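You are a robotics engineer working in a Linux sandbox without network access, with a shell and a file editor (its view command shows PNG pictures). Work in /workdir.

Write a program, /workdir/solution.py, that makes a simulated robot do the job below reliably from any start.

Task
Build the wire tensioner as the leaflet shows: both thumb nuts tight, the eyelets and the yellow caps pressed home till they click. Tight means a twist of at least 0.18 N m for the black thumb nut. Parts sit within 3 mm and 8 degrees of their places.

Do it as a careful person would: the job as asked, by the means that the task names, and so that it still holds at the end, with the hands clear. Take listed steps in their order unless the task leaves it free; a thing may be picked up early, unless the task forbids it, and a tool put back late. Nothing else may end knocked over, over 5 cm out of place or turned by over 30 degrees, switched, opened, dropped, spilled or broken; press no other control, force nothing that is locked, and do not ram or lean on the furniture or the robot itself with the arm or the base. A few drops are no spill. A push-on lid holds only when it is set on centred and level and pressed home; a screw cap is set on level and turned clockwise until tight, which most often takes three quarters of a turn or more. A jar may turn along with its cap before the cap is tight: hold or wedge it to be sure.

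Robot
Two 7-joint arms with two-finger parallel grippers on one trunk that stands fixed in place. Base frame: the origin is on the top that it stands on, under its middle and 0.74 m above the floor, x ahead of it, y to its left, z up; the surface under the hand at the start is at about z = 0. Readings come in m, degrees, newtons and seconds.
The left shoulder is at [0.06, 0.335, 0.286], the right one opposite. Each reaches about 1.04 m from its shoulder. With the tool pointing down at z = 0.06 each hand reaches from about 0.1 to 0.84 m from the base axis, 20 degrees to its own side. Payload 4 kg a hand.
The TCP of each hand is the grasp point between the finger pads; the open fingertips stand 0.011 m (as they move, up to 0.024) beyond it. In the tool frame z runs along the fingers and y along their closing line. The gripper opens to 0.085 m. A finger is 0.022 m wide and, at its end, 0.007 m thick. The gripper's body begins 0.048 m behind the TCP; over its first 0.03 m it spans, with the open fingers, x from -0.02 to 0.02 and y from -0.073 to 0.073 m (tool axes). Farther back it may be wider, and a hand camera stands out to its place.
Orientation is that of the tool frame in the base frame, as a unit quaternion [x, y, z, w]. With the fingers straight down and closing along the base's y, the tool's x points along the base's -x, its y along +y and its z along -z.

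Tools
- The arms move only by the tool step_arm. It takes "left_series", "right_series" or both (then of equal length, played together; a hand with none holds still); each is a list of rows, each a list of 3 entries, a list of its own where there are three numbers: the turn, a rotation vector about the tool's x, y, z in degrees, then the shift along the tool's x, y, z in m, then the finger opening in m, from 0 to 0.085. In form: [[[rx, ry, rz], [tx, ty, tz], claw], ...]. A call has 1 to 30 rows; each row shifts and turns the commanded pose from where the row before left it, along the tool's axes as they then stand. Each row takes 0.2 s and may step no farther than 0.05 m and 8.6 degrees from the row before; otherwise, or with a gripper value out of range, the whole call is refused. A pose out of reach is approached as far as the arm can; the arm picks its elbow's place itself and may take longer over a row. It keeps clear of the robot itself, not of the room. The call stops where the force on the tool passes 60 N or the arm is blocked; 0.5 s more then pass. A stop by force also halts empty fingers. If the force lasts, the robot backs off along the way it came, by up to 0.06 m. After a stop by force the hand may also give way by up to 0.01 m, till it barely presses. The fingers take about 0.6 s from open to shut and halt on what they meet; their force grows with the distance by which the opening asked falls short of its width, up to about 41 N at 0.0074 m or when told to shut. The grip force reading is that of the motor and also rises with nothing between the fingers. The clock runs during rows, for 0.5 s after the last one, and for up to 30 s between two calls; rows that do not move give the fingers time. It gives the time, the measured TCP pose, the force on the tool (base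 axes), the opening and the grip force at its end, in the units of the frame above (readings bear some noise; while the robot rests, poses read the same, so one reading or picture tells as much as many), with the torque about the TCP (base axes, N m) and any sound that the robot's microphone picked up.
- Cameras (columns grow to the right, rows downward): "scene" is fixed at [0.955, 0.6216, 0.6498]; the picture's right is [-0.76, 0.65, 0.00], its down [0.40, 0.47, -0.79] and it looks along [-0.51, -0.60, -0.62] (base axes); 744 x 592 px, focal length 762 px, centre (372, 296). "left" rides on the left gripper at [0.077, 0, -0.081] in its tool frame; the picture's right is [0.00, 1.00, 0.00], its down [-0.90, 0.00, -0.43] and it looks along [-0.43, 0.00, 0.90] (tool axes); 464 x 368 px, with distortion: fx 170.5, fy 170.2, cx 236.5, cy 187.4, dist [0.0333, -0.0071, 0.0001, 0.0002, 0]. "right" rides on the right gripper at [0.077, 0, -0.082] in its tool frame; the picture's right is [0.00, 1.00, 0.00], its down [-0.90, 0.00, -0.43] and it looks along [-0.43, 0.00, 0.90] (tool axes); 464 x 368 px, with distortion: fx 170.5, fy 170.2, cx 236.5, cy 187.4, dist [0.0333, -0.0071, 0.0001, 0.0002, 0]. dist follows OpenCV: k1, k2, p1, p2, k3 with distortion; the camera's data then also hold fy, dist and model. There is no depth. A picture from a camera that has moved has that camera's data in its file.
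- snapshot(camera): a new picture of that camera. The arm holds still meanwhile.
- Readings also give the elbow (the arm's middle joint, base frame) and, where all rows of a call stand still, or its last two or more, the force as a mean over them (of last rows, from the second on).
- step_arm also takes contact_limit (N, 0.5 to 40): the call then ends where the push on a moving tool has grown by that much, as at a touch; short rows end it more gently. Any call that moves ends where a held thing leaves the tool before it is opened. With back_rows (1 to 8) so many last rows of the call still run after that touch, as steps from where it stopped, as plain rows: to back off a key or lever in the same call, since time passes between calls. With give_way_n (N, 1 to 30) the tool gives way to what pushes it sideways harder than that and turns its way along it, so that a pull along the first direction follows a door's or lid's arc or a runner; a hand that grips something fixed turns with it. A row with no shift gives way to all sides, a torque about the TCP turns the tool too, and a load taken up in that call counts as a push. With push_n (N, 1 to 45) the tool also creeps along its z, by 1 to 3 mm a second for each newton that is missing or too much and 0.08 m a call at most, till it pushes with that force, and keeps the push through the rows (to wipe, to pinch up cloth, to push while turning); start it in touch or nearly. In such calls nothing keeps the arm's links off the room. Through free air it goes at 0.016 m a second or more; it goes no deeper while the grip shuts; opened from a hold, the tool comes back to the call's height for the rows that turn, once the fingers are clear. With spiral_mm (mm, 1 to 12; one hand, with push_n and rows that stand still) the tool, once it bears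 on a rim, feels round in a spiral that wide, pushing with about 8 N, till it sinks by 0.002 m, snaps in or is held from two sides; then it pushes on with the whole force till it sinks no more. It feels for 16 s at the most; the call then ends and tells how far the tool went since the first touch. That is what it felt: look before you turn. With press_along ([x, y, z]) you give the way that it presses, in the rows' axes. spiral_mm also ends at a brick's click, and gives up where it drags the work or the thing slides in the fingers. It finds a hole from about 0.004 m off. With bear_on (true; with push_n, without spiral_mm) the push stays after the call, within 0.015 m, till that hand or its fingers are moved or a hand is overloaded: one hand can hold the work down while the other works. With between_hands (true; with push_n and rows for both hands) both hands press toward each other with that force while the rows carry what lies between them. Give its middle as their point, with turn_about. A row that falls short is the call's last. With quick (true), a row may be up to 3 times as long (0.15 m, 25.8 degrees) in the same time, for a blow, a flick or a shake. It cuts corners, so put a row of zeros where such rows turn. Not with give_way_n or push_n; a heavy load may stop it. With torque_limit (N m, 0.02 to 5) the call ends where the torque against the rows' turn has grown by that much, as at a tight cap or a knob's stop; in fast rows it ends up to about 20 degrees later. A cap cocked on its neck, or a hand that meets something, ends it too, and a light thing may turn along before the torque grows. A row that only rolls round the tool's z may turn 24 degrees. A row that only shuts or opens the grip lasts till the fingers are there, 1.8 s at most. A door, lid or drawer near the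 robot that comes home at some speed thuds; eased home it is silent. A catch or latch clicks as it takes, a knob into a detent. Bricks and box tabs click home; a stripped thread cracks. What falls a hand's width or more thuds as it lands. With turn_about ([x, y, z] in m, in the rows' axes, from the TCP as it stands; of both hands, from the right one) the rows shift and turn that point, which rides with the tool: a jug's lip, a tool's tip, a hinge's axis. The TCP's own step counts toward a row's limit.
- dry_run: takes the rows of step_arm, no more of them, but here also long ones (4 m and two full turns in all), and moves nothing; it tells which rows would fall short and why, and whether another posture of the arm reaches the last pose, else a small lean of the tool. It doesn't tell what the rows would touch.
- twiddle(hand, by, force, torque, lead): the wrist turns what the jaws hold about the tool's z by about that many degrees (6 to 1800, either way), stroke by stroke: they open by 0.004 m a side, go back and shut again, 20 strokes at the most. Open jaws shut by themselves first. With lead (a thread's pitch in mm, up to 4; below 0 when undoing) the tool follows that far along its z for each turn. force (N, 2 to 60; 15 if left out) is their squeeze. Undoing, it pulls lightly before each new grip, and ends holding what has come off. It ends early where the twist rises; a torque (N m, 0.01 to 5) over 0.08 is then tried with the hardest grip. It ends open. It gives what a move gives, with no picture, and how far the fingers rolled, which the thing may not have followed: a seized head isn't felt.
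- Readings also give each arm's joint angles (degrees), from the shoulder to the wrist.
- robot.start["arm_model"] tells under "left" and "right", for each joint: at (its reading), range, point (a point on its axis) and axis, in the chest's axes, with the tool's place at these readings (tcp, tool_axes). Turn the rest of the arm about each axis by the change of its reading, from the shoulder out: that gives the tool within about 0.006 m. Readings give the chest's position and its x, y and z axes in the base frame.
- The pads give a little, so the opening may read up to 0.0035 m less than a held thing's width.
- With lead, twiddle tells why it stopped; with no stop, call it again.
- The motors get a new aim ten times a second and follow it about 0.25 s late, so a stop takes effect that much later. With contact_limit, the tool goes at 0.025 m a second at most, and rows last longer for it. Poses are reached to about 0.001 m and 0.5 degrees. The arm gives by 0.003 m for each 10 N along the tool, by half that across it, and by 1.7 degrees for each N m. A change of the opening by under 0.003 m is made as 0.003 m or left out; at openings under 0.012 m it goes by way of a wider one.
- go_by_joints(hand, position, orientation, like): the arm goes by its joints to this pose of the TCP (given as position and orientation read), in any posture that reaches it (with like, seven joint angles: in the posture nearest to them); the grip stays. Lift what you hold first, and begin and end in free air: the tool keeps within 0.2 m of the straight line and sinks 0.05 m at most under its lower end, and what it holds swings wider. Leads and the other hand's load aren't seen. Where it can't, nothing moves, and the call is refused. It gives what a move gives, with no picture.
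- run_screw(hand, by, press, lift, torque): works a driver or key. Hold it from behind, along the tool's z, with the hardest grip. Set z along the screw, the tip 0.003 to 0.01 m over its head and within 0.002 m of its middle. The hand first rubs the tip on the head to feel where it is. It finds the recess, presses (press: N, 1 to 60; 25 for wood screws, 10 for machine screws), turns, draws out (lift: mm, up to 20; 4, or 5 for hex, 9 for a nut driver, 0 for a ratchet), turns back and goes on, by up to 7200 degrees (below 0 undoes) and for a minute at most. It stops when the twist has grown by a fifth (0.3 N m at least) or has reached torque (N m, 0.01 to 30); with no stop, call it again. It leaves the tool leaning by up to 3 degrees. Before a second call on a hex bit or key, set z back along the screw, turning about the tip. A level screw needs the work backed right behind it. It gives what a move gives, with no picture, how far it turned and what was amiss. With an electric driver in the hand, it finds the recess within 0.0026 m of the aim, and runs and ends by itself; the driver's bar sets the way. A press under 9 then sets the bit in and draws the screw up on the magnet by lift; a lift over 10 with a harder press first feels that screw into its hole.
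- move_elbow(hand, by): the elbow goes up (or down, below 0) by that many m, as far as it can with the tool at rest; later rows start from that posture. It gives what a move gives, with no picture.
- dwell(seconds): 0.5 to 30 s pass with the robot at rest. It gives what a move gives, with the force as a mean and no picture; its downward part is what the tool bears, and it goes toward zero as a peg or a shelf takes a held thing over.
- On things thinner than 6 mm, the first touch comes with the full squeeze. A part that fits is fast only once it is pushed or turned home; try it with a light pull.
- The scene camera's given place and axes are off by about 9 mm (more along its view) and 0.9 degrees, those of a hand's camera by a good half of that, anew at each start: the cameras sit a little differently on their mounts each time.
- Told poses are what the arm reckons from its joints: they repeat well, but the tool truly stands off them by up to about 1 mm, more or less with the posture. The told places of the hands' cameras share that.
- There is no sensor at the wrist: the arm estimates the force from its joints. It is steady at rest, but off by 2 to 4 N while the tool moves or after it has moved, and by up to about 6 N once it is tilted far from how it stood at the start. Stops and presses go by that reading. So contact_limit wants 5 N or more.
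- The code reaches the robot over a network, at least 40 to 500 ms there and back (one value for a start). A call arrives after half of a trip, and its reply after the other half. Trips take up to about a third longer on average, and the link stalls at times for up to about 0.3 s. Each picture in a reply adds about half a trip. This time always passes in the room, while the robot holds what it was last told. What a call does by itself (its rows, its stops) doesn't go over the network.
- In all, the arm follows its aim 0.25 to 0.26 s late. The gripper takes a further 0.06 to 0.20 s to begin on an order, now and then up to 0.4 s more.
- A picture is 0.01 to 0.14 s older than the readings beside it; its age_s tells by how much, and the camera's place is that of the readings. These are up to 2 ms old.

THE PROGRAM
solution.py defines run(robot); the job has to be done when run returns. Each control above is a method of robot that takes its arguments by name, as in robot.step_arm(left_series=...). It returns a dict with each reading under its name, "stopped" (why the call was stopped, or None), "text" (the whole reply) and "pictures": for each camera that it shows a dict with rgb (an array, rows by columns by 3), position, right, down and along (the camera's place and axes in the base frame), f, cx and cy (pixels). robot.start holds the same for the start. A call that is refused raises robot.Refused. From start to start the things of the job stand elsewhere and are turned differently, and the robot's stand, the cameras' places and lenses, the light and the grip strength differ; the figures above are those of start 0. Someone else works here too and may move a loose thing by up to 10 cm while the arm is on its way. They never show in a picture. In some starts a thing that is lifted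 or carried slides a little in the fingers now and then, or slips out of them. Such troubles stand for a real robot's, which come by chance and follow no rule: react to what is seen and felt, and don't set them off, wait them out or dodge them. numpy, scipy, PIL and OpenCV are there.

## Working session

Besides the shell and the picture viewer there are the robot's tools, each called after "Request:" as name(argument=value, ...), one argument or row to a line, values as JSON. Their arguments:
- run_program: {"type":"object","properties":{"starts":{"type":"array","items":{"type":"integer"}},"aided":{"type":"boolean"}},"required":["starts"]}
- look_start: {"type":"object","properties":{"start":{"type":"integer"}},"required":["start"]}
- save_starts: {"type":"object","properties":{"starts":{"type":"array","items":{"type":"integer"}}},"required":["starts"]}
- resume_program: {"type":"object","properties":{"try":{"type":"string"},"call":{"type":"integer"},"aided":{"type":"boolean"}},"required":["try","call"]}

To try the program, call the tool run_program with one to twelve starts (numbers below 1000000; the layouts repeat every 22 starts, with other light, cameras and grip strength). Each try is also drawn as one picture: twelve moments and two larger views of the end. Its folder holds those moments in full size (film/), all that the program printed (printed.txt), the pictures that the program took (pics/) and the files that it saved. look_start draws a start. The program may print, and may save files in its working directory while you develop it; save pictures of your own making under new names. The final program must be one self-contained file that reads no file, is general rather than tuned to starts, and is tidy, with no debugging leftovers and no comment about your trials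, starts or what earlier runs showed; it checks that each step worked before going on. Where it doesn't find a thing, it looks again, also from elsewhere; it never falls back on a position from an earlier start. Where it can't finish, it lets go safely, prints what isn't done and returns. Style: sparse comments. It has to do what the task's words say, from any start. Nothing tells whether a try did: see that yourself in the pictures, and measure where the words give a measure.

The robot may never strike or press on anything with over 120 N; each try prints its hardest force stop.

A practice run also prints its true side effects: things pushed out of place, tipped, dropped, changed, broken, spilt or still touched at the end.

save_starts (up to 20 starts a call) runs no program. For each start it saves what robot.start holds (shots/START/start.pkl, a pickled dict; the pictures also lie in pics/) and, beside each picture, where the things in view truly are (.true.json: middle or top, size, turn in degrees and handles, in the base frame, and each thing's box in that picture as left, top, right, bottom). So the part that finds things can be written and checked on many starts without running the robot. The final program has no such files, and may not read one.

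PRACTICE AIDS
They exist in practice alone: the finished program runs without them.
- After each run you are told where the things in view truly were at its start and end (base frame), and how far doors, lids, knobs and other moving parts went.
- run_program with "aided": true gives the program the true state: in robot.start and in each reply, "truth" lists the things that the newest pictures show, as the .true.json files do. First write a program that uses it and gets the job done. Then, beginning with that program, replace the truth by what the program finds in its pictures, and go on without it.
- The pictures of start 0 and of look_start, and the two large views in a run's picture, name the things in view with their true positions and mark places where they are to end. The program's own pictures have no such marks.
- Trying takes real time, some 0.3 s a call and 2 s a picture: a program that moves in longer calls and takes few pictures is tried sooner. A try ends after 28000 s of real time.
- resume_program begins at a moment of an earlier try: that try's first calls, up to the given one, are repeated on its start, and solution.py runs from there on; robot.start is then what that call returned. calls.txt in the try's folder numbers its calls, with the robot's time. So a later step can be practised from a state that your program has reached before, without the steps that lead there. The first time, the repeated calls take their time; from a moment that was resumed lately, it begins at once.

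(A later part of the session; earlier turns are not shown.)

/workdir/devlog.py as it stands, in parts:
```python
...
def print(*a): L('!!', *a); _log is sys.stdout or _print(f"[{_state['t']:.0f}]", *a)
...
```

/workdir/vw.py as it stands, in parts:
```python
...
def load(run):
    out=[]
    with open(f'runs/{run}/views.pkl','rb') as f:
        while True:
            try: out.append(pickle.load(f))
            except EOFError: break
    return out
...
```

Request:
run_program(
  starts=[184,187,188,189,190,191,192,193,194,195,196,197],
)

```text
start 184: the program ran to its end; ended at 1263 s after 673 calls; force stops 0; side effects: none; picture: runs/041_start184/film.png
truly, at the start (base frame, m): tensioner plate middle [0.245, 0.15, 0.029], turned -90.0 degrees; steel pressure disc middle [0.036, 0.234, 0.004], turned 176.0 degrees; white wiper pad middle [0.169, 0.376, 0.005], turned -160.0 degrees; white wiper pad middle [0.301, 0.425, 0.005], turned 149.0 degrees; steel pressure disc middle [0.372, 0.184, 0.004], turned -166.0 degrees; tension wheel middle [0.381, 0.453, 0.008], turned 48.0 degrees; orange dancer arm middle [0.288, -0.104, 0.016], turned 123.0 degrees; pink guide pulley middle [0.279, -0.241, 0.006], turned 148.0 degrees; pink guide pulley middle [0.058, -0.085, 0.006], turned -3.0 degrees; black thumb nut middle [0.493, 0.167, 0.008], turned -84.0 degrees; black thumb nut middle [0.423, -0.056, 0.008], turned -34.0 degrees; yellow retaining cap middle [0.462, 0.114, 0.007], turned 18.0 degrees; yellow retaining cap middle [0.434, 0.176, 0.007], turned -16.0 degrees; yellow retaining cap middle [0.345, 0.136, 0.007], turned -69.0 degrees; red wire eyelet middle [0.079, 0.125, 0.007], turned -114.0 degrees; red wire eyelet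 middle [0.16, -0.071, 0.007], turned -120.0 degrees
truly, at the end (base frame, m): tensioner plate middle [0.245, 0.15, 0.029], turned -90.0 degrees; steel pressure disc middle [0.209, 0.224, 0.046], turned 40.0 degrees; white wiper pad middle [0.21, 0.226, 0.027], turned -116.0 degrees; white wiper pad middle [0.21, 0.225, 0.037], turned -138.0 degrees; steel pressure disc middle [0.21, 0.225, 0.018], turned -150.0 degrees; tension wheel middle [0.274, 0.162, 0.022], turned -26.0 degrees; orange dancer arm middle [0.256, 0.063, 0.028], turned -144.0 degrees; pink guide pulley middle [0.203, 0.12, 0.02], turned -135.0 degrees; pink guide pulley middle [0.221, 0.038, 0.029], turned 34.0 degrees; black thumb nut middle [0.21, 0.225, 0.058], turned -174.0 degrees; black thumb nut middle [0.275, 0.162, 0.039], turned -5.0 degrees; yellow retaining cap middle [0.29, 0.088, 0.029], turned 21.0 degrees; yellow retaining cap middle [0.203, 0.12, 0.033], turned -1.0 degrees; yellow retaining cap middle [0.221, 0.038, 0.042], turned 28.0 degrees; red wire eyelet middle [0.295, 0.018, 0.023], turned 90.0 degrees; red wire eyelet middle [0.21, 0.282, 0.023], turned -89.0 degrees
the fingers missed the lever
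the tensioner is built

start 187: the program ran to its end; ended at 1226 s after 609 calls; force stops 0; side effects: none; picture: runs/041_start187/film.png
truly, at the start (base frame, m): tensioner plate middle [0.45, 0.055, 0.029], turned -180.0 degrees; steel pressure disc middle [0.514, -0.15, 0.004], turned -68.0 degrees; white wiper pad middle [0.675, 0.058, 0.005], turned -124.0 degrees; white wiper pad middle [0.66, -0.077, 0.005], turned -31.0 degrees; steel pressure disc middle [0.698, 0.207, 0.004], turned -180.0 degrees; tension wheel middle [0.554, -0.077, 0.008], turned -6.0 degrees; orange dancer arm middle [0.16, 0.168, 0.016], turned -150.0 degrees; pink guide pulley middle [0.251, 0.094, 0.006], turned -50.0 degrees; pink guide pulley middle [0.194, 0.001, 0.006], turned -73.0 degrees; black thumb nut middle [0.754, 0.009, 0.008], turned 72.0 degrees; black thumb nut middle [0.822, 0.099, 0.008], turned -39.0 degrees; yellow retaining cap middle [0.25, -0.058, 0.007], turned -165.0 degrees; yellow retaining cap middle [0.33, 0.24, 0.007], turned 75.0 degrees; yellow retaining cap middle [0.39, 0.157, 0.007], turned -174.0 degrees; red wire eyelet middle [0.427, 0.222, 0.007], turned 111.0 degrees; red wire eyelet middle [0.627, -0.156, 0.007], turned 51.0 degrees
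truly, at the end (base frame, m): tensioner plate middle [0.45, 0.055, 0.029], turned -180.0 degrees; steel pressure disc middle [0.525, 0.09, 0.018], turned -38.0 degrees; white wiper pad middle [0.525, 0.09, 0.037], turned -119.0 degrees; white wiper pad middle [0.525, 0.09, 0.027], turned -12.0 degrees; steel pressure disc middle [0.525, 0.09, 0.046], turned 165.0 degrees; tension wheel middle [0.463, 0.025, 0.022], turned 9.0 degrees; orange dancer arm middle [0.364, 0.044, 0.028], turned 125.0 degrees; pink guide pulley middle [0.42, 0.097, 0.02], turned -64.0 degrees; pink guide pulley middle [0.339, 0.079, 0.029], turned -37.0 degrees; black thumb nut middle [0.525, 0.09, 0.058], turned -36.0 degrees; black thumb nut middle [0.462, 0.025, 0.039], turned -159.0 degrees; yellow retaining cap middle [0.339, 0.079, 0.042], turned -151.0 degrees; yellow retaining cap middle [0.42, 0.097, 0.033], turned 61.0 degrees; yellow retaining cap middle [0.388, 0.01, 0.029], turned -144.0 degrees; red wire eyelet middle [0.582, 0.091, 0.023], turned 180.0 degrees; red wire eyelet middle [0.318, 0.005, 0.023], turned 0.0 degrees
the fingers missed the eyelet
the tensioner is built

start 188: the program ran to its end; ended at 1120 s after 631 calls; force stops 0; side effects: none; picture: runs/041_start188/film.png
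truly, at the start (base frame, m): tensioner plate middle [0.233, 0.058, 0.029], turned 174.0 degrees; steel pressure disc middle [0.01, 0.192, 0.004], turned -118.0 degrees; white wiper pad middle [0.123, 0.242, 0.005], turned 92.0 degrees; white wiper pad middle [0.377, 0.263, 0.005], turned 113.0 degrees; steel pressure disc middle [0.307, 0.219, 0.004], turned -102.0 degrees; tension wheel middle [0.292, 0.338, 0.008], turned 32.0 degrees; orange dancer arm middle [0.018, -0.203, 0.016], turned -3.0 degrees; pink guide pulley middle [0.167, -0.137, 0.006], turned -111.0 degrees; pink guide pulley middle [0.415, -0.179, 0.006], turned -59.0 degrees; black thumb nut middle [0.17, 0.327, 0.008], turned -28.0 degrees; black thumb nut middle [0.263, -0.113, 0.008], turned -147.0 degrees; yellow retaining cap middle [0.087, -0.124, 0.007], turned 24.0 degrees; yellow retaining cap middle [0.266, -0.328, 0.007], turned 0.0 degrees; yellow retaining cap middle [0.201, -0.065, 0.007], turned 175.0 degrees; red wire eyelet middle [0.387, -0.359, 0.007], turned 180.0 degrees; red wire eyelet middle [0.447, -0.035, 0.007], turned 171.0 degrees
truly, at the end (base frame, m): tensioner plate middle [0.233, 0.058, 0.029], turned 175.0 degrees; steel pressure disc middle [0.31, 0.087, 0.046], turned 145.0 degrees; white wiper pad middle [0.31, 0.086, 0.037], turned 163.0 degrees; white wiper pad middle [0.31, 0.087, 0.027], turned 116.0 degrees; steel pressure disc middle [0.311, 0.086, 0.018], turned -108.0 degrees; tension wheel middle [0.242, 0.027, 0.022], turned 26.0 degrees; orange dancer arm middle [0.146, 0.055, 0.028], turned 120.0 degrees; pink guide pulley middle [0.125, 0.092, 0.029], turned -36.0 degrees; pink guide pulley middle [0.207, 0.102, 0.02], turned -5.0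 degrees; black thumb nut middle [0.242, 0.027, 0.039], turned 58.0 degrees; black thumb nut middle [0.311, 0.086, 0.058], turned 99.0 degrees; yellow retaining cap middle [0.125, 0.092, 0.042], turned 67.0 degrees; yellow retaining cap middle [0.167, 0.019, 0.029], turned -6.0 degrees; yellow retaining cap middle [0.207, 0.103, 0.033], turned -100.0 degrees; red wire eyelet middle [0.368, 0.081, 0.023], turned 174.0 degrees; red wire eyelet middle [0.097, 0.021, 0.023], turned -6.0 degrees
the tensioner is built

start 189: the program ran to its end; ended at 1069 s after 605 calls; force stops 0; side effects: none; picture: runs/041_start189/film.png
truly, at the start (base frame, m): tensioner plate middle [0.295, -0.05, 0.029], turned -90.0 degrees; steel pressure disc middle [0.448, -0.014, 0.004], turned 139.0 degrees; white wiper pad middle [0.297, 0.226, 0.005], turned -11.0 degrees; white wiper pad middle [0.49, 0.202, 0.005], turned 94.0 degrees; steel pressure disc middle [0.304, 0.305, 0.004], turned 35.0 degrees; tension wheel middle [0.383, 0.295, 0.008], turned -105.0 degrees; orange dancer arm middle [0.186, -0.418, 0.016], turned 89.0 degrees; pink guide pulley middle [0.339, -0.318, 0.006], turned -44.0 degrees; pink guide pulley middle [0.044, -0.148, 0.006], turned -153.0 degrees; black thumb nut middle [0.091, 0.126, 0.008], turned -58.0 degrees; black thumb nut middle [0.42, 0.11, 0.008], turned 59.0 degrees; yellow retaining cap middle [0.522, -0.229, 0.007], turned -173.0 degrees; yellow retaining cap middle [0.151, -0.259, 0.007], turned 155.0 degrees; yellow retaining cap middle [0.253, -0.422, 0.007], turned -147.0 degrees; red wire eyelet middle [0.5, -0.298, 0.007], turned -151.0 degrees; red wire eyelet middle [0.15, 0.061, 0.007], turned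 -32.0 degrees
truly, at the end (base frame, m): tensioner plate middle [0.294, -0.05, 0.029], turned -90.0 degrees; steel pressure disc middle [0.259, 0.025, 0.046], turned 155.0 degrees; white wiper pad middle [0.26, 0.025, 0.027], turned 0.0 degrees; tension wheel middle [0.324, -0.038, 0.022], turned -120.0 degrees; orange dancer arm middle [0.305, -0.135, 0.028], turned -147.0 degrees; pink guide pulley middle [0.253, -0.08, 0.02], turned -44.0 degrees; pink guide pulley middle [0.269, -0.158, 0.029], turned 163.0 degrees; black thumb nut middle [0.324, -0.038, 0.039], turned -100.0 degrees; black thumb nut middle [0.26, 0.025, 0.058], turned 42.0 degrees; yellow retaining cap middle [0.339, -0.112, 0.029], turned 129.0 degrees; yellow retaining cap middle [0.252, -0.08, 0.033], turned 109.0 degrees; yellow retaining cap middle [0.268, -0.158, 0.042], turned 175.0 degrees; red wire eyelet middle [0.345, -0.182, 0.023], turned 90.0 degrees; red wire eyelet middle [0.259, 0.082, 0.023], turned 90.0 degrees
no clear way for the left arm
the tensioner is built

start 190: the program ran to its end; ended at 1013 s after 592 calls; force stops 0; side effects: none; picture: runs/041_start190/film.png
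truly, at the start (base frame, m): tensioner plate middle [0.45, -0.055, 0.029], turned 0.0 degrees; steel pressure disc middle [0.151, 0.114, 0.004], turned 105.0 degrees; white wiper pad middle [0.382, 0.057, 0.005], turned 167.0 degrees; white wiper pad middle [0.424, 0.144, 0.005], turned 154.0 degrees; steel pressure disc middle [0.194, -0.16, 0.004], turned 58.0 degrees; tension wheel middle [0.208, 0.02, 0.008], turned 175.0 degrees; orange dancer arm middle [0.72, -0.27, 0.016], turned 44.0 degrees; pink guide pulley middle [0.517, 0.166, 0.006], turned -19.0 degrees; pink guide pulley middle [0.719, 0.042, 0.006], turned 129.0 degrees; black thumb nut middle [0.26, 0.124, 0.008], turned 110.0 degrees; black thumb nut middle [0.432, -0.215, 0.008], turned -164.0 degrees; yellow retaining cap middle [0.613, 0.131, 0.007], turned 112.0 degrees; yellow retaining cap middle [0.441, 0.055, 0.007], turned -121.0 degrees; yellow retaining cap middle [0.89, 0.046, 0.007], turned -71.0 degrees; red wire eyelet middle [0.709, 0.174, 0.007], turned 87.0 degrees; red wire eyelet middle [0.359, 0.114, 0.007], turned -32.0 degrees
truly, at the end (base frame, m): tensioner plate middle [0.45, -0.055, 0.029], turned 0.0 degrees; steel pressure disc middle [0.375, -0.089, 0.046], turned 74.0 degrees; white wiper pad middle [0.374, -0.09, 0.027], turned 167.0 degrees; white wiper pad middle [0.375, -0.09, 0.037], turned 154.0 degrees; steel pressure disc middle [0.374, -0.089, 0.018], turned 89.0 degrees; tension wheel middle [0.438, -0.025, 0.022], turned 159.0 degrees; orange dancer arm middle [0.535, -0.044, 0.028], turned -56.0 degrees; pink guide pulley middle [0.48, -0.097, 0.02], turned -20.0 degrees; pink guide pulley middle [0.559, -0.081, 0.029], turned 162.0 degrees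; black thumb nut middle [0.438, -0.025, 0.039], turned 94.0 degrees; black thumb nut middle [0.375, -0.09, 0.058], turned 169.0 degrees; yellow retaining cap middle [0.48, -0.097, 0.033], turned 143.0 degrees; yellow retaining cap middle [0.512, -0.01, 0.029], turned -120.0 degrees; yellow retaining cap middle [0.559, -0.08, 0.042], turned -37.0 degrees; red wire eyelet middle [0.318, -0.089, 0.023], turned -1.0 degrees; red wire eyelet middle [0.582, -0.005, 0.023], turned 180.0 degrees
the fingers missed the disc
the tensioner is built

start 191: the program ran to its end; ended at 1307 s after 727 calls; force stops 0; side effects: none; picture: runs/041_start191/film.png
truly, at the start (base frame, m): tensioner plate middle [0.158, 0.116, 0.029], turned 86.0 degrees; steel pressure disc middle [0.192, 0.366, 0.004], turned 87.0 degrees; white wiper pad middle [0.019, 0.213, 0.005], turned -34.0 degrees; steel pressure disc middle [0.288, 0.438, 0.004], turned 134.0 degrees; tension wheel middle [0.358, 0.111, 0.008], turned -85.0 degrees; orange dancer arm middle [0.05, -0.157, 0.016], turned -138.0 degrees; pink guide pulley middle [0.353, -0.095, 0.006], turned -145.0 degrees; pink guide pulley middle [0.23, -0.119, 0.006], turned -126.0 degrees; black thumb nut middle [-0.035, 0.315, 0.008], turned 29.0 degrees; black thumb nut middle [0.31, 0.199, 0.008], turned 75.0 degrees; yellow retaining cap middle [0.372, 0.008, 0.007], turned 36.0 degrees; yellow retaining cap middle [0.33, -0.179, 0.007], turned -127.0 degrees; yellow retaining cap middle [0.269, 0.098, 0.007], turned -110.0 degrees; red wire eyelet middle [0.161, -0.088, 0.007], turned -40.0 degrees; red wire eyelet middle [0.31, 0.262, 0.007], turned -128.0 degrees; leaflet middle [0.52, 0.11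, 0.133], turned -90.0 degrees
truly, at the end (base frame, m): tensioner plate middle [0.158, 0.116, 0.029], turned 86.0 degrees; steel pressure disc middle [0.187, 0.038, 0.046], turned 143.0 degrees; white wiper pad middle [0.188, 0.038, 0.027], turned -155.0 degrees; white wiper pad middle [0.187, 0.039, 0.037], turned 106.0 degrees; steel pressure disc middle [0.187, 0.038, 0.018], turned -175.0 degrees; tension wheel middle [0.127, 0.105, 0.022], turned -59.0 degrees; orange dancer arm middle [0.154, 0.2, 0.028], turned 28.0 degrees; pink guide pulley middle [0.202, 0.142, 0.02], turned -119.0 degrees; pink guide pulley middle [0.192, 0.221, 0.029], turned -113.0 degrees; black thumb nut middle [0.127, 0.106, 0.039], turned -140.0 degrees; black thumb nut middle [0.187, 0.038, 0.058], turned 58.0 degrees; yellow retaining cap middle [0.117, 0.181, 0.029], turned 32.0 degrees; yellow retaining cap middle [0.192, 0.221, 0.042], turned -1.0 degrees; yellow retaining cap middle [0.202, 0.142, 0.033], turned -120.0 degrees; red wire eyelet middle [0.118, 0.251, 0.023], turned -95.0 degrees; red wire eyelet middle [0.184, -0.019, 0.024], turned 86.0 degrees
no clear way for the left arm
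the fingers missed the disc
the tensioner is built

start 192: the program ran to its end; ended at 1113 s after 637 calls; force stops 0; side effects: none; picture: runs/041_start192/film.png
truly, at the start (base frame, m): tensioner plate middle [0.452, 0.172, 0.029], turned -11.0 degrees; steel pressure disc middle [0.762, 0.156, 0.004], turned 45.0 degrees; white wiper pad middle [0.836, 0.184, 0.005], turned 11.0 degrees; white wiper pad middle [0.538, -0.032, 0.005], turned 71.0 degrees; steel pressure disc middle [0.437, -0.023, 0.004], turned 142.0 degrees; tension wheel middle [0.721, 0.012, 0.008], turned 88.0 degrees; orange dancer arm middle [0.075, 0.106, 0.016], turned -122.0 degrees; pink guide pulley middle [0.287, -0.034, 0.006], turned -131.0 degrees; black thumb nut middle [0.515, -0.086, 0.008], turned 175.0 degrees; black thumb nut middle [0.743, -0.077, 0.008], turned -47.0 degrees; yellow retaining cap middle [0.397, -0.15, 0.007], turned 38.0 degrees; yellow retaining cap middle [0.273, 0.038, 0.007], turned 4.0 degrees; yellow retaining cap middle [0.205, -0.051, 0.007], turned 171.0 degrees; red wire eyelet middle [0.605, -0.11, 0.007], turned 47.0 degrees; red wire eyelet middle [0.607, 0.008, 0.007], turned 71.0 degrees; leaflet middle [0.518, -0.327, 0.133], turned -178.0 degrees
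truly, at the end (base frame, m): tensioner plate middle [0.451, 0.172, 0.029], turned -11.0 degrees; steel pressure disc middle [0.372, 0.152, 0.046], turned -26.0 degrees; white wiper pad middle [0.371, 0.152, 0.037], turned -71.0 degrees; white wiper pad middle [0.371, 0.152, 0.027], turned 90.0 degrees; steel pressure disc middle [0.372, 0.152, 0.018], turned 162.0 degrees; tension wheel middle [0.446, 0.204, 0.022], turned 5.0 degrees; orange dancer arm middle [0.536, 0.166, 0.028], turned -69.0 degrees; pink guide pulley middle [0.552, 0.126, 0.029], turned -156.0 degrees; pink guide pulley middle [0.473, 0.126, 0.02], turned -3.0 degrees; black thumb nut middle [0.371, 0.152, 0.058], turned 165.0 degrees; black thumb nut middle [0.445, 0.204, 0.039], turned 108.0 degrees; yellow retaining cap middle [0.473, 0.125, 0.033], turned 75.0 degrees; yellow retaining cap middle [0.552, 0.125, 0.042], turned -18.0 degrees; yellow retaining cap middle [0.521, 0.205, 0.029], turned -154.0 degrees; red wire eyelet middle [0.591, 0.197, 0.023], turned 170.0 degrees; red wire eyelet middle [0.315, 0.163, 0.023], turned -11.0 degrees
the disc slipped out of the fingers
the wheel slipped out of the fingers
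the tensioner is built

start 193: the program ran to its end; ended at 1349 s after 837 calls; force stops 0; side effects: none; picture: runs/041_start193/film.png
truly, at the start (base frame, m): tensioner plate middle [0.536, -0.167, 0.029], turned -143.0 degrees; steel pressure disc middle [0.546, 0.023, 0.004], turned 108.0 degrees; white wiper pad middle [0.404, 0.071, 0.005], turned 28.0 degrees; white wiper pad middle [0.295, -0.236, 0.005], turned -167.0 degrees; steel pressure disc middle [0.343, 0.112, 0.004], turned 96.0 degrees; tension wheel middle [0.283, -0.11, 0.008], turned 4.0 degrees; orange dancer arm middle [0.758, -0.226, 0.016], turned 60.0 degrees; pink guide pulley middle [0.522, 0.151, 0.006], turned 154.0 degrees; pink guide pulley middle [0.837, -0.169, 0.006], turned 171.0 degrees; black thumb nut middle [0.45, 0.166, 0.008], turned 101.0 degrees; black thumb nut middle [0.341, 0.056, 0.008], turned 68.0 degrees; yellow retaining cap middle [0.764, 0.203, 0.007], turned -177.0 degrees; yellow retaining cap middle [0.456, 0.063, 0.007], turned 73.0 degrees; yellow retaining cap middle [0.753, -0.123, 0.007], turned 79.0 degrees; red wire eyelet middle [0.622, 0.032, 0.007], turned -14.0 degrees; red wire eyelet middle [0.931, 0.083, 0.007], turned -90.0 degrees
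truly, at the end (base frame, m): tensioner plate middle [0.535, -0.166, 0.029], turned -143.0 degrees; steel pressure disc middle [0.574, -0.093, 0.018], turned 99.0 degrees; white wiper pad middle [0.573, -0.093, 0.027], turned 7.0 degrees; white wiper pad middle [0.574, -0.093, 0.037], turned -139.0 degrees; steel pressure disc middle [0.574, -0.093, 0.046], turned -66.0 degrees; tension wheel middle [0.562, -0.183, 0.022], turned 85.0 degrees; orange dancer arm middle [0.472, -0.226, 0.028], turned 162.0 degrees; pink guide pulley middle [0.486, -0.15, 0.02], turned 115.0 degrees; pink guide pulley middle [0.431, -0.213, 0.029], turned -86.0 degrees; black thumb nut middle [0.574, -0.093, 0.058], turned 57.0 degrees; black thumb nut middle [0.562, -0.183, 0.039], turned 31.0 degrees; yellow retaining cap middle [0.431, -0.212, 0.042], turned -165.0 degrees; yellow retaining cap middle [0.485, -0.15, 0.033], turned 56.0 degrees; yellow retaining cap middle [0.512, -0.239, 0.029], turned -157.0 degrees; red wire eyelet middle [0.619, -0.059, 0.024], turned -143.0 degrees; red wire eyelet middle [0.459, -0.285, 0.024], turned 37.0 degrees
something is in the way of the fingers at the eyelet
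something is in the way of the fingers at the eyelet
the disc slipped out of the fingers
the disc slipped out of the fingers
the disc has slid in the fingers
the disc slipped out of the fingers
the cap slipped out of the fingers
the tensioner is built

start 194: the program ran to its end; ended at 1062 s after 649 calls; force stops 0; side effects: none; picture: runs/041_start194/film.png
truly, at the start (base frame, m): tensioner plate middle [0.295, 0.05, 0.029], turned -90.0 degrees; steel pressure disc middle [0.522, 0.102, 0.004], turned -90.0 degrees; white wiper pad middle [0.372, 0.385, 0.005], turned -122.0 degrees; white wiper pad middle [0.16, 0.336, 0.005], turned 121.0 degrees; steel pressure disc middle [0.176, 0.232, 0.004], turned 110.0 degrees; tension wheel middle [0.456, 0.287, 0.008], turned 33.0 degrees; orange dancer arm middle [0.181, -0.301, 0.016], turned 103.0 degrees; pink guide pulley middle [0.099, -0.056, 0.006], turned 5.0 degrees; pink guide pulley middle [0.148, 0.046, 0.006], turned 135.0 degrees; black thumb nut middle [0.217, 0.405, 0.008], turned 113.0 degrees; black thumb nut middle [0.072, 0.101, 0.008], turned 150.0 degrees; yellow retaining cap middle [0.184, 0.092, 0.007], turned -178.0 degrees; yellow retaining cap middle [0.454, -0.173, 0.007], turned -78.0 degrees; red wire eyelet middle [0.456, 0.016, 0.011], turned 0.0 degrees; red wire eyelet middle [0.339, -0.144, 0.007], turned 40.0 degrees; leaflet middle [0.68, 0.041, 0.133], turned -91.0 degrees
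truly, at the end (base frame, m): tensioner plate middle [0.294, 0.051, 0.029], turned -90.0 degrees; steel pressure disc middle [0.259, 0.126, 0.018], turned -74.0 degrees; white wiper pad middle [0.259, 0.125, 0.027], turned -30.0 degrees; white wiper pad middle [0.259, 0.125, 0.037], turned -62.0 degrees; steel pressure disc middle [0.259, 0.126, 0.046], turned 97.0 degrees; tension wheel middle [0.324, 0.063, 0.022], turned 94.0 degrees; orange dancer arm middle [0.305, -0.035, 0.028], turned -144.0 degrees; black thumb nut middle [0.324, 0.063, 0.039], turned 167.0 degrees; black thumb nut middle [0.259, 0.126, 0.058], turned 112.0 degrees; yellow retaining cap middle [0.27, -0.061, 0.042], turned -172.0 degrees; yellow retaining cap middle [0.339, -0.011, 0.029], turned 29.0 degrees; red wire eyelet middle [0.345, -0.081, 0.023], turned 90.0 degrees; red wire eyelet middle [0.259, 0.183, 0.023], turned -90.0 degrees
the fingers missed the disc
the cap is not where it was
the tensioner is built

start 195: the program ran to its end; ended at 1040 s after 643 calls; force stops 0; side effects: none; picture: runs/041_start195/film.png
truly, at the start (base frame, m): tensioner plate middle [0.55, -0.055, 0.029], turned 0.0 degrees; steel pressure disc middle [0.23, -0.048, 0.004], turned -11.0 degrees; white wiper pad middle [0.416, 0.071, 0.005], turned -152.0 degrees; white wiper pad middle [0.366, 0.159, 0.005], turned -78.0 degrees; steel pressure disc middle [0.423, -0.189, 0.004], turned -167.0 degrees; tension wheel middle [0.525, 0.08, 0.008], turned 28.0 degrees; orange dancer arm middle [0.746, -0.09, 0.016], turned 99.0 degrees; pink guide pulley middle [0.566, -0.23, 0.006], turned -30.0 degrees; pink guide pulley middle [0.724, 0.16, 0.006], turned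 -161.0 degrees; black thumb nut middle [0.555, 0.182, 0.008], turned -23.0 degrees; black thumb nut middle [0.454, -0.276, 0.008], turned -1.0 degrees; yellow retaining cap middle [0.5, -0.209, 0.007], turned -72.0 degrees; yellow retaining cap middle [0.838, 0.05, 0.007], turned -40.0 degrees; yellow retaining cap middle [0.814, -0.226, 0.007], turned 12.0 degrees; red wire eyelet middle [0.81, -0.081, 0.007], turned 91.0 degrees; red wire eyelet middle [0.26, 0.03, 0.007], turned -159.0 degrees
truly, at the end (base frame, m): tensioner plate middle [0.549, -0.055, 0.029], turned 0.0 degrees; steel pressure disc middle [0.474, -0.09, 0.046], turned 3.0 degrees; white wiper pad middle [0.474, -0.09, 0.037], turned -168.0 degrees; white wiper pad middle [0.474, -0.09, 0.027], turned -63.0 degrees; steel pressure disc middle [0.474, -0.091, 0.018], turned -153.0 degrees; tension wheel middle [0.537, -0.025, 0.022], turned 28.0 degrees; orange dancer arm middle [0.634, -0.044, 0.028], turned -56.0 degrees; pink guide pulley middle [0.579, -0.097, 0.02], turned -14.0 degrees; pink guide pulley middle [0.658, -0.08, 0.029], turned 98.0 degrees; black thumb nut middle [0.474, -0.09, 0.058], turned -94.0 degrees; black thumb nut middle [0.537, -0.025, 0.039], turned 17.0 degrees; yellow retaining cap middle [0.579, -0.097, 0.033], turned -52.0 degrees; yellow retaining cap middle [0.658, -0.08, 0.042], turned 5.0 degrees; yellow retaining cap middle [0.611, -0.01, 0.029], turned 98.0 degrees; red wire eyelet middle [0.681, -0.005, 0.023], turned 179.0 degrees; red wire eyelet middle [0.417, -0.09, 0.023], turned 0.0 degrees
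the eyelet needs another grip
the lever slipped out of the fingers
the tensioner is built

start 196: the program ran to its end; ended at 1096 s after 727 calls; force stops 0; side effects: none; picture: runs/041_start196/film.png
truly, at the start (base frame, m): tensioner plate middle [0.45, -0.055, 0.029], turned 0.0 degrees; steel pressure disc middle [0.228, -0.14, 0.004], turned 66.0 degrees; white wiper pad middle [0.443, -0.234, 0.005], turned -29.0 degrees; white wiper pad middle [0.41, 0.099, 0.005], turned -2.0 degrees; steel pressure disc middle [0.332, 0.17, 0.004], turned 14.0 degrees; tension wheel middle [0.206, 0.021, 0.008], turned 131.0 degrees; orange dancer arm middle [0.67, -0.067, 0.016], turned -80.0 degrees; pink guide pulley middle [0.799, -0.22, 0.006], turned -7.0 degrees; pink guide pulley middle [0.831, -0.045, 0.006], turned 43.0 degrees; black thumb nut middle [0.334, 0.06, 0.008], turned 151.0 degrees; black thumb nut middle [0.399, 0.165, 0.008], turned 102.0 degrees; yellow retaining cap middle [0.605, 0.15, 0.007], turned 46.0 degrees; yellow retaining cap middle [0.684, 0.146, 0.007], turned 18.0 degrees; yellow retaining cap middle [0.485, 0.154, 0.007], turned 34.0 degrees; red wire eyelet middle [0.641, -0.209, 0.007], turned 153.0 degrees; red wire eyelet middle [0.732, -0.008, 0.007], turned 173.0 degrees
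truly, at the end (base frame, m): tensioner plate middle [0.45, -0.055, 0.029], turned 0.0 degrees; steel pressure disc middle [0.228, -0.14, 0.004], turned 66.0 degrees; white wiper pad middle [0.443, -0.234, 0.005], turned -29.0 degrees; white wiper pad middle [0.41, 0.099, 0.005], turned -2.0 degrees; steel pressure disc middle [0.332, 0.17, 0.004], turned 14.0 degrees; tension wheel middle [0.206, 0.021, 0.008], turned 131.0 degrees; orange dancer arm middle [0.67, -0.067, 0.016], turned -80.0 degrees; pink guide pulley middle [0.799, -0.22, 0.006], turned -7.0 degrees; pink guide pulley middle [0.831, -0.045, 0.006], turned 43.0 degrees; black thumb nut middle [0.334, 0.06, 0.008], turned 151.0 degrees; black thumb nut middle [0.399, 0.165, 0.008], turned 102.0 degrees; yellow retaining cap middle [0.605, 0.15, 0.007], turned 46.0 degrees; yellow retaining cap middle [0.684, 0.146, 0.007], turned 18.0 degrees; yellow retaining cap middle [0.485, 0.154, 0.007], turned 34.0 degrees; red wire eyelet middle [0.033, 0.048, 0.011], turned 28.0 degrees; red wire eyelet middle [0.318, -0.09, 0.023], turned 0.0 degrees
the eyelet slipped out of the fingers
found no eyelet that can be taken and fitted
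found no eyelet that can be taken and fitted
the eyelet is out of reach
found no eyelet that can be taken and fitted
found no eyelet that can be taken and fitted
the eyelet is out of reach
found no eyelet that can be taken and fitted
found no eyelet that can be taken and fitted
the eyelet is out of reach
found no eyelet that can be taken and fitted
found no eyelet that can be taken and fitted
the eyelet is out of reach
found no eyelet that can be taken and fitted
found no eyelet that can be taken and fitted
the eyelet is out of reach
found no eyelet that can be taken and fitted
found no eyelet that can be taken and fitted
the eyelet is out of reach
found no eyelet that can be taken and fitted
found no eyelet that can be taken and fitted
the eyelet is out of reach
found no eyelet that can be taken and fitted
found no eyelet that can be taken and fitted
the eyelet is out of reach
not done: eyelet in the OUT slot, lower steel disc, lower pad, upper pad, upper steel disc, tension wheel, thumb nut over the discs, thumb nut over the wheel, dancer arm, pulley on the plate, pulley on the dancer arm, cap over the plate pulley, cap on the pivot, cap on the dancer arm

start 197: the program ran to its end; ended at 1214 s after 713 calls; force stops 0; side effects: none; picture: runs/041_start197/film.png
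truly, at the start (base frame, m): tensioner plate middle [0.295, 0.05, 0.029], turned -90.0 degrees; steel pressure disc middle [0.195, 0.378, 0.004], turned -69.0 degrees; white wiper pad middle [0.407, 0.307, 0.005], turned -13.0 degrees; white wiper pad middle [0.442, 0.389, 0.005], turned -126.0 degrees; steel pressure disc middle [0.425, 0.196, 0.004], turned 89.0 degrees; tension wheel middle [0.508, -0.005, 0.008], turned -105.0 degrees; orange dancer arm middle [0.177, -0.149, 0.016], turned -21.0 degrees; pink guide pulley middle [0.158, 0.153, 0.006], turned 10.0 degrees; pink guide pulley middle [0.106, -0.023, 0.006], turned 132.0 degrees; black thumb nut middle [0.106, 0.181, 0.008], turned 14.0 degrees; black thumb nut middle [0.524, -0.135, 0.008], turned -3.0 degrees; yellow retaining cap middle [0.372, -0.296, 0.007], turned 118.0 degrees; yellow retaining cap middle [0.121, 0.035, 0.007], turned 104.0 degrees; yellow retaining cap middle [0.487, -0.348, 0.007], turned 125.0 degrees; red wire eyelet middle [0.358, -0.184, 0.007], turned 75.0 degrees; red wire eyelet middle [0.177, -0.266, 0.007], turned -19.0 degrees
truly, at the end (base frame, m): tensioner plate middle [0.295, 0.05, 0.029], turned -90.0 degrees; steel pressure disc middle [0.26, 0.124, 0.046], turned -69.0 degrees; tension wheel middle [0.325, 0.061, 0.022], turned -76.0 degrees; orange dancer arm middle [0.305, -0.035, 0.028], turned -148.0 degrees; pink guide pulley middle [0.253, 0.019, 0.02], turned -6.0 degrees; pink guide pulley middle [0.268, -0.059, 0.029], turned 136.0 degrees; black thumb nut middle [0.26, 0.125, 0.058], turned -83.0 degrees; black thumb nut middle [0.325, 0.062, 0.039], turned 28.0 degrees; yellow retaining cap middle [0.253, 0.02, 0.033], turned 118.0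 degrees; yellow retaining cap middle [0.268, -0.058, 0.042], turned 18.0 degrees; yellow retaining cap middle [0.34, -0.012, 0.029], turned 169.0 degrees; red wire eyelet middle [0.345, -0.082, 0.023], turned 90.0 degrees
the fingers missed the pad
the pad slipped out of the fingers
the disc slipped out of the fingers
the tensioner is built
```

View /workdir/runs/041_start196/film.png

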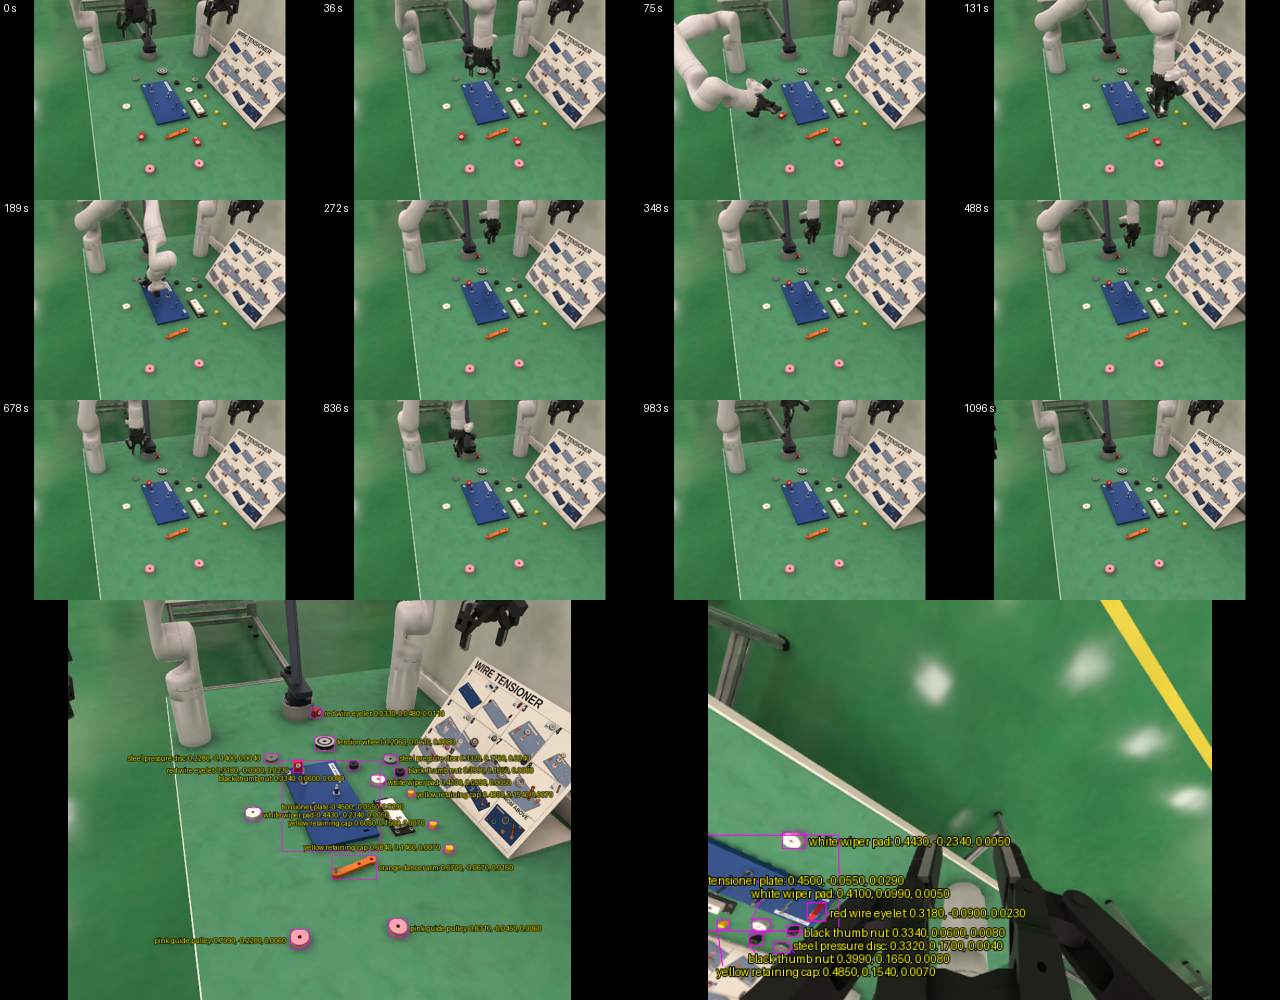

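```bash
cd /workdir; ls runs/041_start196 runs/041_start196/film; ls runs/041_start196/pics | wc -l; sed -n 55,125p runs/041_start196/calls.txt | cut -c1-200
```

```text
runs/041_start196:
calls.txt
film
film.png
pics
printed.txt
solution.py

runs/041_start196/film:
00_0s.png
01_36s.png
02_75s.png
03_131s.png
04_189s.png
05_272s.png
06_348s.png
07_488s.png
08_678s.png
09_836s.png
10_983s.png
11_1096s.png
404
55 75.0 s step_arm
56 77.5 s move_elbow
57 77.6 s snapshot
58 78.0 s dry_run
59 79.0 s step_arm
60 81.5 s step_arm
61 82.7 s step_arm
62 82.8 s snapshot
63 83.9 s step_arm
64 84.1 s dry_run
65 89.6 s step_arm
66 90.8 s step_arm
67 91.0 s dry_run
68 92.5 s step_arm
69 92.6 s snapshot
70 102.8 s step_arm
71 107.7 s go_by_joints
72 107.8 s dry_run
73 109.4 s step_arm
74 109.5 s snapshot
75 110.1 s dry_run
76 113.7 s step_arm
77 113.8 s snapshot
78 114.3 s dry_run
79 120.7 s step_arm
80 122.3 s move_elbow
81 122.4 s snapshot
82 124.2 s dry_run
83 130.8 s step_arm
84 132.1 s step_arm
85 133.8 s move_elbow
86 134.0 s snapshot
87 134.3 s dry_run
88 135.3 s step_arm
89 137.7 s step_arm
90 138.9 s step_arm
91 140.0 s step_arm
92 140.3 s dry_run
93 143.8 s step_arm
94 143.9 s snapshot
95 144.2 s dry_run
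96 145.2 s step_arm
97 146.4 s move_elbow
98 148.8 s step_arm
99 149.9 s step_arm
100 150.7 s step_arm
101 150.9 s dry_run
102 151.9 s step_arm
103 152.0 s snapshot
104 153.4 s dry_run
105 160.0 s step_arm
106 162.9 s move_elbow
107 163.0 s snapshot
108 163.3 s dry_run
109 164.3 s step_arm
110 166.8 s step_arm
111 168.0 s step_arm
112 168.1 s snapshot
113 169.2 s step_arm
114 169.4 s dry_run
115 174.0 s step_arm
116 175.2 s move_elbow
117 175.3 s snapshot
118 175.6 s dry_run
119 177.8 s step_arm
120 179.0 s move_elbow
121 179.8 s step_arm
122 181.4 s step_arm
123 183.1 s step_arm
124 183.9 s step_arm
125 184.7 s step_arm
```

```bash
cd /workdir && sed -n 126,200p runs/041_start196/calls.txt | cut -c1-100 | paste - - - ; ls runs/041_start196/pics | grep png | sed -n 20,60p | tr '\n' ' '; python - <<'E'
import json,glob
for f in sorted(glob.glob('/workdir/runs/041_start196/pics/*.json'))[22:52]:
    d=json.load(open(f)); print(f[-22:], [round(x,3) for x in d['position']], [round(x,2) for x in d['along']])
E
```

```text
126 185.5 s step_arm	127 186.4 s step_arm	128 187.2 s step_arm
129 188.0 s step_arm	130 189.4 s step_arm	131 190.5 s step_arm
132 191.3 s step_arm	133 195.9 s dry_run	134 199.1 s step_arm
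135 200.8 s move_elbow	136 200.9 s snapshot	137 201.1 s dry_run
138 203.9 s step_arm	139 204.1 s snapshot	140 204.3 s dry_run
141 207.1 s step_arm	142 207.3 s snapshot	143 207.5 s dry_run
144 210.5 s step_arm	145 211.7 s move_elbow	146 211.8 s snapshot
147 212.8 s dry_run	148 215.9 s step_arm	149 216.0 s snapshot
150 216.3 s dry_run	151 219.5 s step_arm	152 221.0 s move_elbow
153 221.2 s snapshot	154 221.4 s dry_run	155 225.3 s step_arm
156 225.4 s snapshot	157 230.6 s step_arm	158 230.8 s dry_run
159 233.5 s step_arm	160 233.7 s snapshot	161 233.9 s dry_run
162 236.7 s step_arm	163 236.8 s snapshot	164 237.1 s dry_run
165 239.9 s step_arm	166 241.4 s move_elbow	167 241.6 s snapshot
168 241.8 s dry_run	169 244.2 s step_arm	170 246.1 s move_elbow
171 246.2 s snapshot	172 247.1 s dry_run	173 250.5 s step_arm
174 250.6 s snapshot	175 251.1 s dry_run	176 255.2 s step_arm
177 255.3 s snapshot	178 255.8 s dry_run	179 259.4 s step_arm
180 259.5 s snapshot	181 260.2 s dry_run	182 266.5 s step_arm
183 268.4 s move_elbow	184 268.5 s snapshot	185 271.8 s step_arm
186 272.1 s dry_run	187 275.9 s step_arm	188 276.1 s snapshot
189 276.5 s dry_run	190 278.8 s step_arm	191 279.0 s snapshot
192 279.5 s dry_run	193 281.9 s step_arm	194 282.1 s snapshot
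195 282.7 s dry_run	196 285.9 s step_arm	197 286.1 s snapshot
198 286.7 s dry_run	199 291.3 s step_arm	200 291.4 s snapshot
092_right.png 097_right.png 103_right.png 112_right.png 122_right.png 127_right.png 132_right.png 138_right.png 160_right.png 163_right.png 166_right.png 171_right.png 174_right.png 178_right.png 182_right.png 186_right.png 189_right.png 194_right.png 198_right.png 201_right.png 205_right.png 208_right.png 212_right.png 217_right.png 220_right.png 223_right.png 226_right.png 230_right.png 233_right.png 236_right.png 239_right.png 243_right.png 246_right.png 249_right.png 253_right.png 257_right.png 260_right.png 263_right.png 267_right.png 272_right.png 275_right.png 96/pics/112_right.json [0.289, 0.079, 0.207] [-0.16, 0.09, -0.98]
96/pics/122_right.json [0.288, 0.078, 0.205] [-0.15, 0.09, -0.98]
96/pics/127_right.json [0.301, 0.072, 0.202] [-0.36, 0.2, -0.91]
96/pics/132_right.json [0.275, 0.086, 0.137] [-0.35, 0.2, -0.91]
96/pics/138_right.json [0.405, -0.051, 0.201] [-0.37, -0.21, -0.9]
96/pics/160_right.json [0.464, -0.099, 0.25] [-0.12, 0.42, -0.9]
96/pics/163_right.json [0.497, -0.055, 0.25] [-0.43, -0.0, -0.9]
96/pics/166_right.json [0.464, -0.012, 0.251] [-0.11, -0.42, -0.9]
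96/pics/171_right.json [0.463, -0.097, 0.251] [0.03, -0.09, -1.0]
96/pics/174_right.json [0.073, 0.158, 0.148] [0.22, -0.37, -0.9]
96/pics/178_right.json [-0.079, 0.116, 0.148] [0.37, 0.21, -0.9]
96/pics/182_right.json [0.073, -0.035, 0.147] [0.37, 0.22, -0.9]
96/pics/186_right.json [0.413, -0.033, 0.251] [0.37, -0.22, -0.9]
96/pics/189_right.json [0.462, -0.011, 0.251] [-0.11, -0.42, -0.9]
96/pics/194_right.json [0.497, -0.054, 0.251] [-0.43, -0.01, -0.9]
96/pics/198_right.json [0.42, -0.025, 0.251] [-0.06, 0.07, -1.0]
96/pics/201_right.json [0.454, -0.004, 0.32] [-0.5, -0.42, -0.76]
96/pics/205_right.json [0.024, 0.17, 0.147] [-0.37, -0.22, -0.9]
96/pics/208_right.json [0.164, 0.06, 0.187] [-0.21, -0.37, -0.9]
96/pics/212_right.json [-0.074, 0.113, 0.147] [0.37, 0.22, -0.9]
96/pics/217_right.json [-0.031, 0.173, 0.319] [0.11, -0.64, -0.76]
96/pics/220_right.json [0.031, 0.159, 0.147] [0.37, -0.22, -0.9]
96/pics/223_right.json [0.171, 0.047, 0.188] [0.0, -0.43, -0.9]
96/pics/226_right.json [0.029, -0.093, 0.187] [0.44, -0.0, -0.9]
96/pics/230_right.json [-0.027, 0.155, 0.341] [0.07, -0.43, -0.9]
96/pics/233_right.json [0.032, 0.155, 0.148] [0.37, -0.22, -0.9]
96/pics/236_right.json [0.171, 0.045, 0.187] [0.01, -0.43, -0.9]
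96/pics/239_right.json [0.031, -0.096, 0.188] [0.43, 0.0, -0.9]
96/pics/243_right.json [0.413, -0.032, 0.249] [0.37, -0.22, -0.9]
96/pics/246_right.json [0.464, -0.012, 0.252] [-0.12, -0.41, -0.91]
```

```bash
cd /workdir && cat mont.py | head -30; python - <<'E'
import cv2,glob,json,numpy as np
fs=sorted(glob.glob('/workdir/runs/041_start196/pics/*.png'))
print([f.split('/')[-1] for f in fs[:36]])
sel=[f for f in fs if 60<int(f.split('/')[-1][:3])<215][:24]
ims=[]
for f in sel:
    im=cv2.resize(cv2.imread(f),(348,276)); d=json.load(open(f[:-3]+'json'))
    cv2.putText(im,f.split('/')[-1][:-4]+' '+','.join(f'{x*1e3:.0f}' for x in d['position']),(4,16),0,.5,(0,255,255),1); ims.append(im)
while len(ims)%4: ims.append(ims[0]*0)
cv2.imwrite('/workdir/m.png',np.vstack([np.hstack(ims[i:i+4]) for i in range(0,len(ims),4)]))
E
```

```text
import sys,cv2,numpy as np
def mont(ims,out,cols=3,scale=1.0):
    ims=[cv2.imread(i) if isinstance(i,str) else i for i in ims]
    h=max(i.shape[0] for i in ims); w=max(i.shape[1] for i in ims)
    rows=(len(ims)+cols-1)//cols
    W=np.zeros((rows*h,cols*w,3),np.uint8)
    for k,i in enumerate(ims): W[(k//cols)*h:(k//cols)*h+i.shape[0],(k%cols)*w:(k%cols)*w+i.shape[1]]=i
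    if scale!=1: W=cv2.resize(W,None,fx=scale,fy=scale,interpolation=cv2.INTER_CUBIC if scale>1 else cv2.INTER_AREA)
    cv2.imwrite(out,W)
if __name__=='__main__':
    mont(sys.argv[4:],sys.argv[1],int(sys.argv[2]),float(sys.argv[3]))
['000_left.png', '000_right.png', '000_scene.png', '001_scene.png', '009_left.png', '013_left.png', '016_left.png', '021_left.png', '029_right.png', '032_right.png', '036_right.png', '041_right.png', '045_right.png', '054_right.png', '063_right.png', '068_right.png', '074_right.png', '082_right.png', '089_right.png', '092_right.png', '097_right.png', '103_right.png', '112_right.png', '122_right.png', '127_right.png', '132_right.png', '138_right.png', '160_right.png', '163_right.png', '166_right.png', '171_right.png', '174_right.png', '178_right.png', '182_right.png', '186_right.png', '189_right.png']
```

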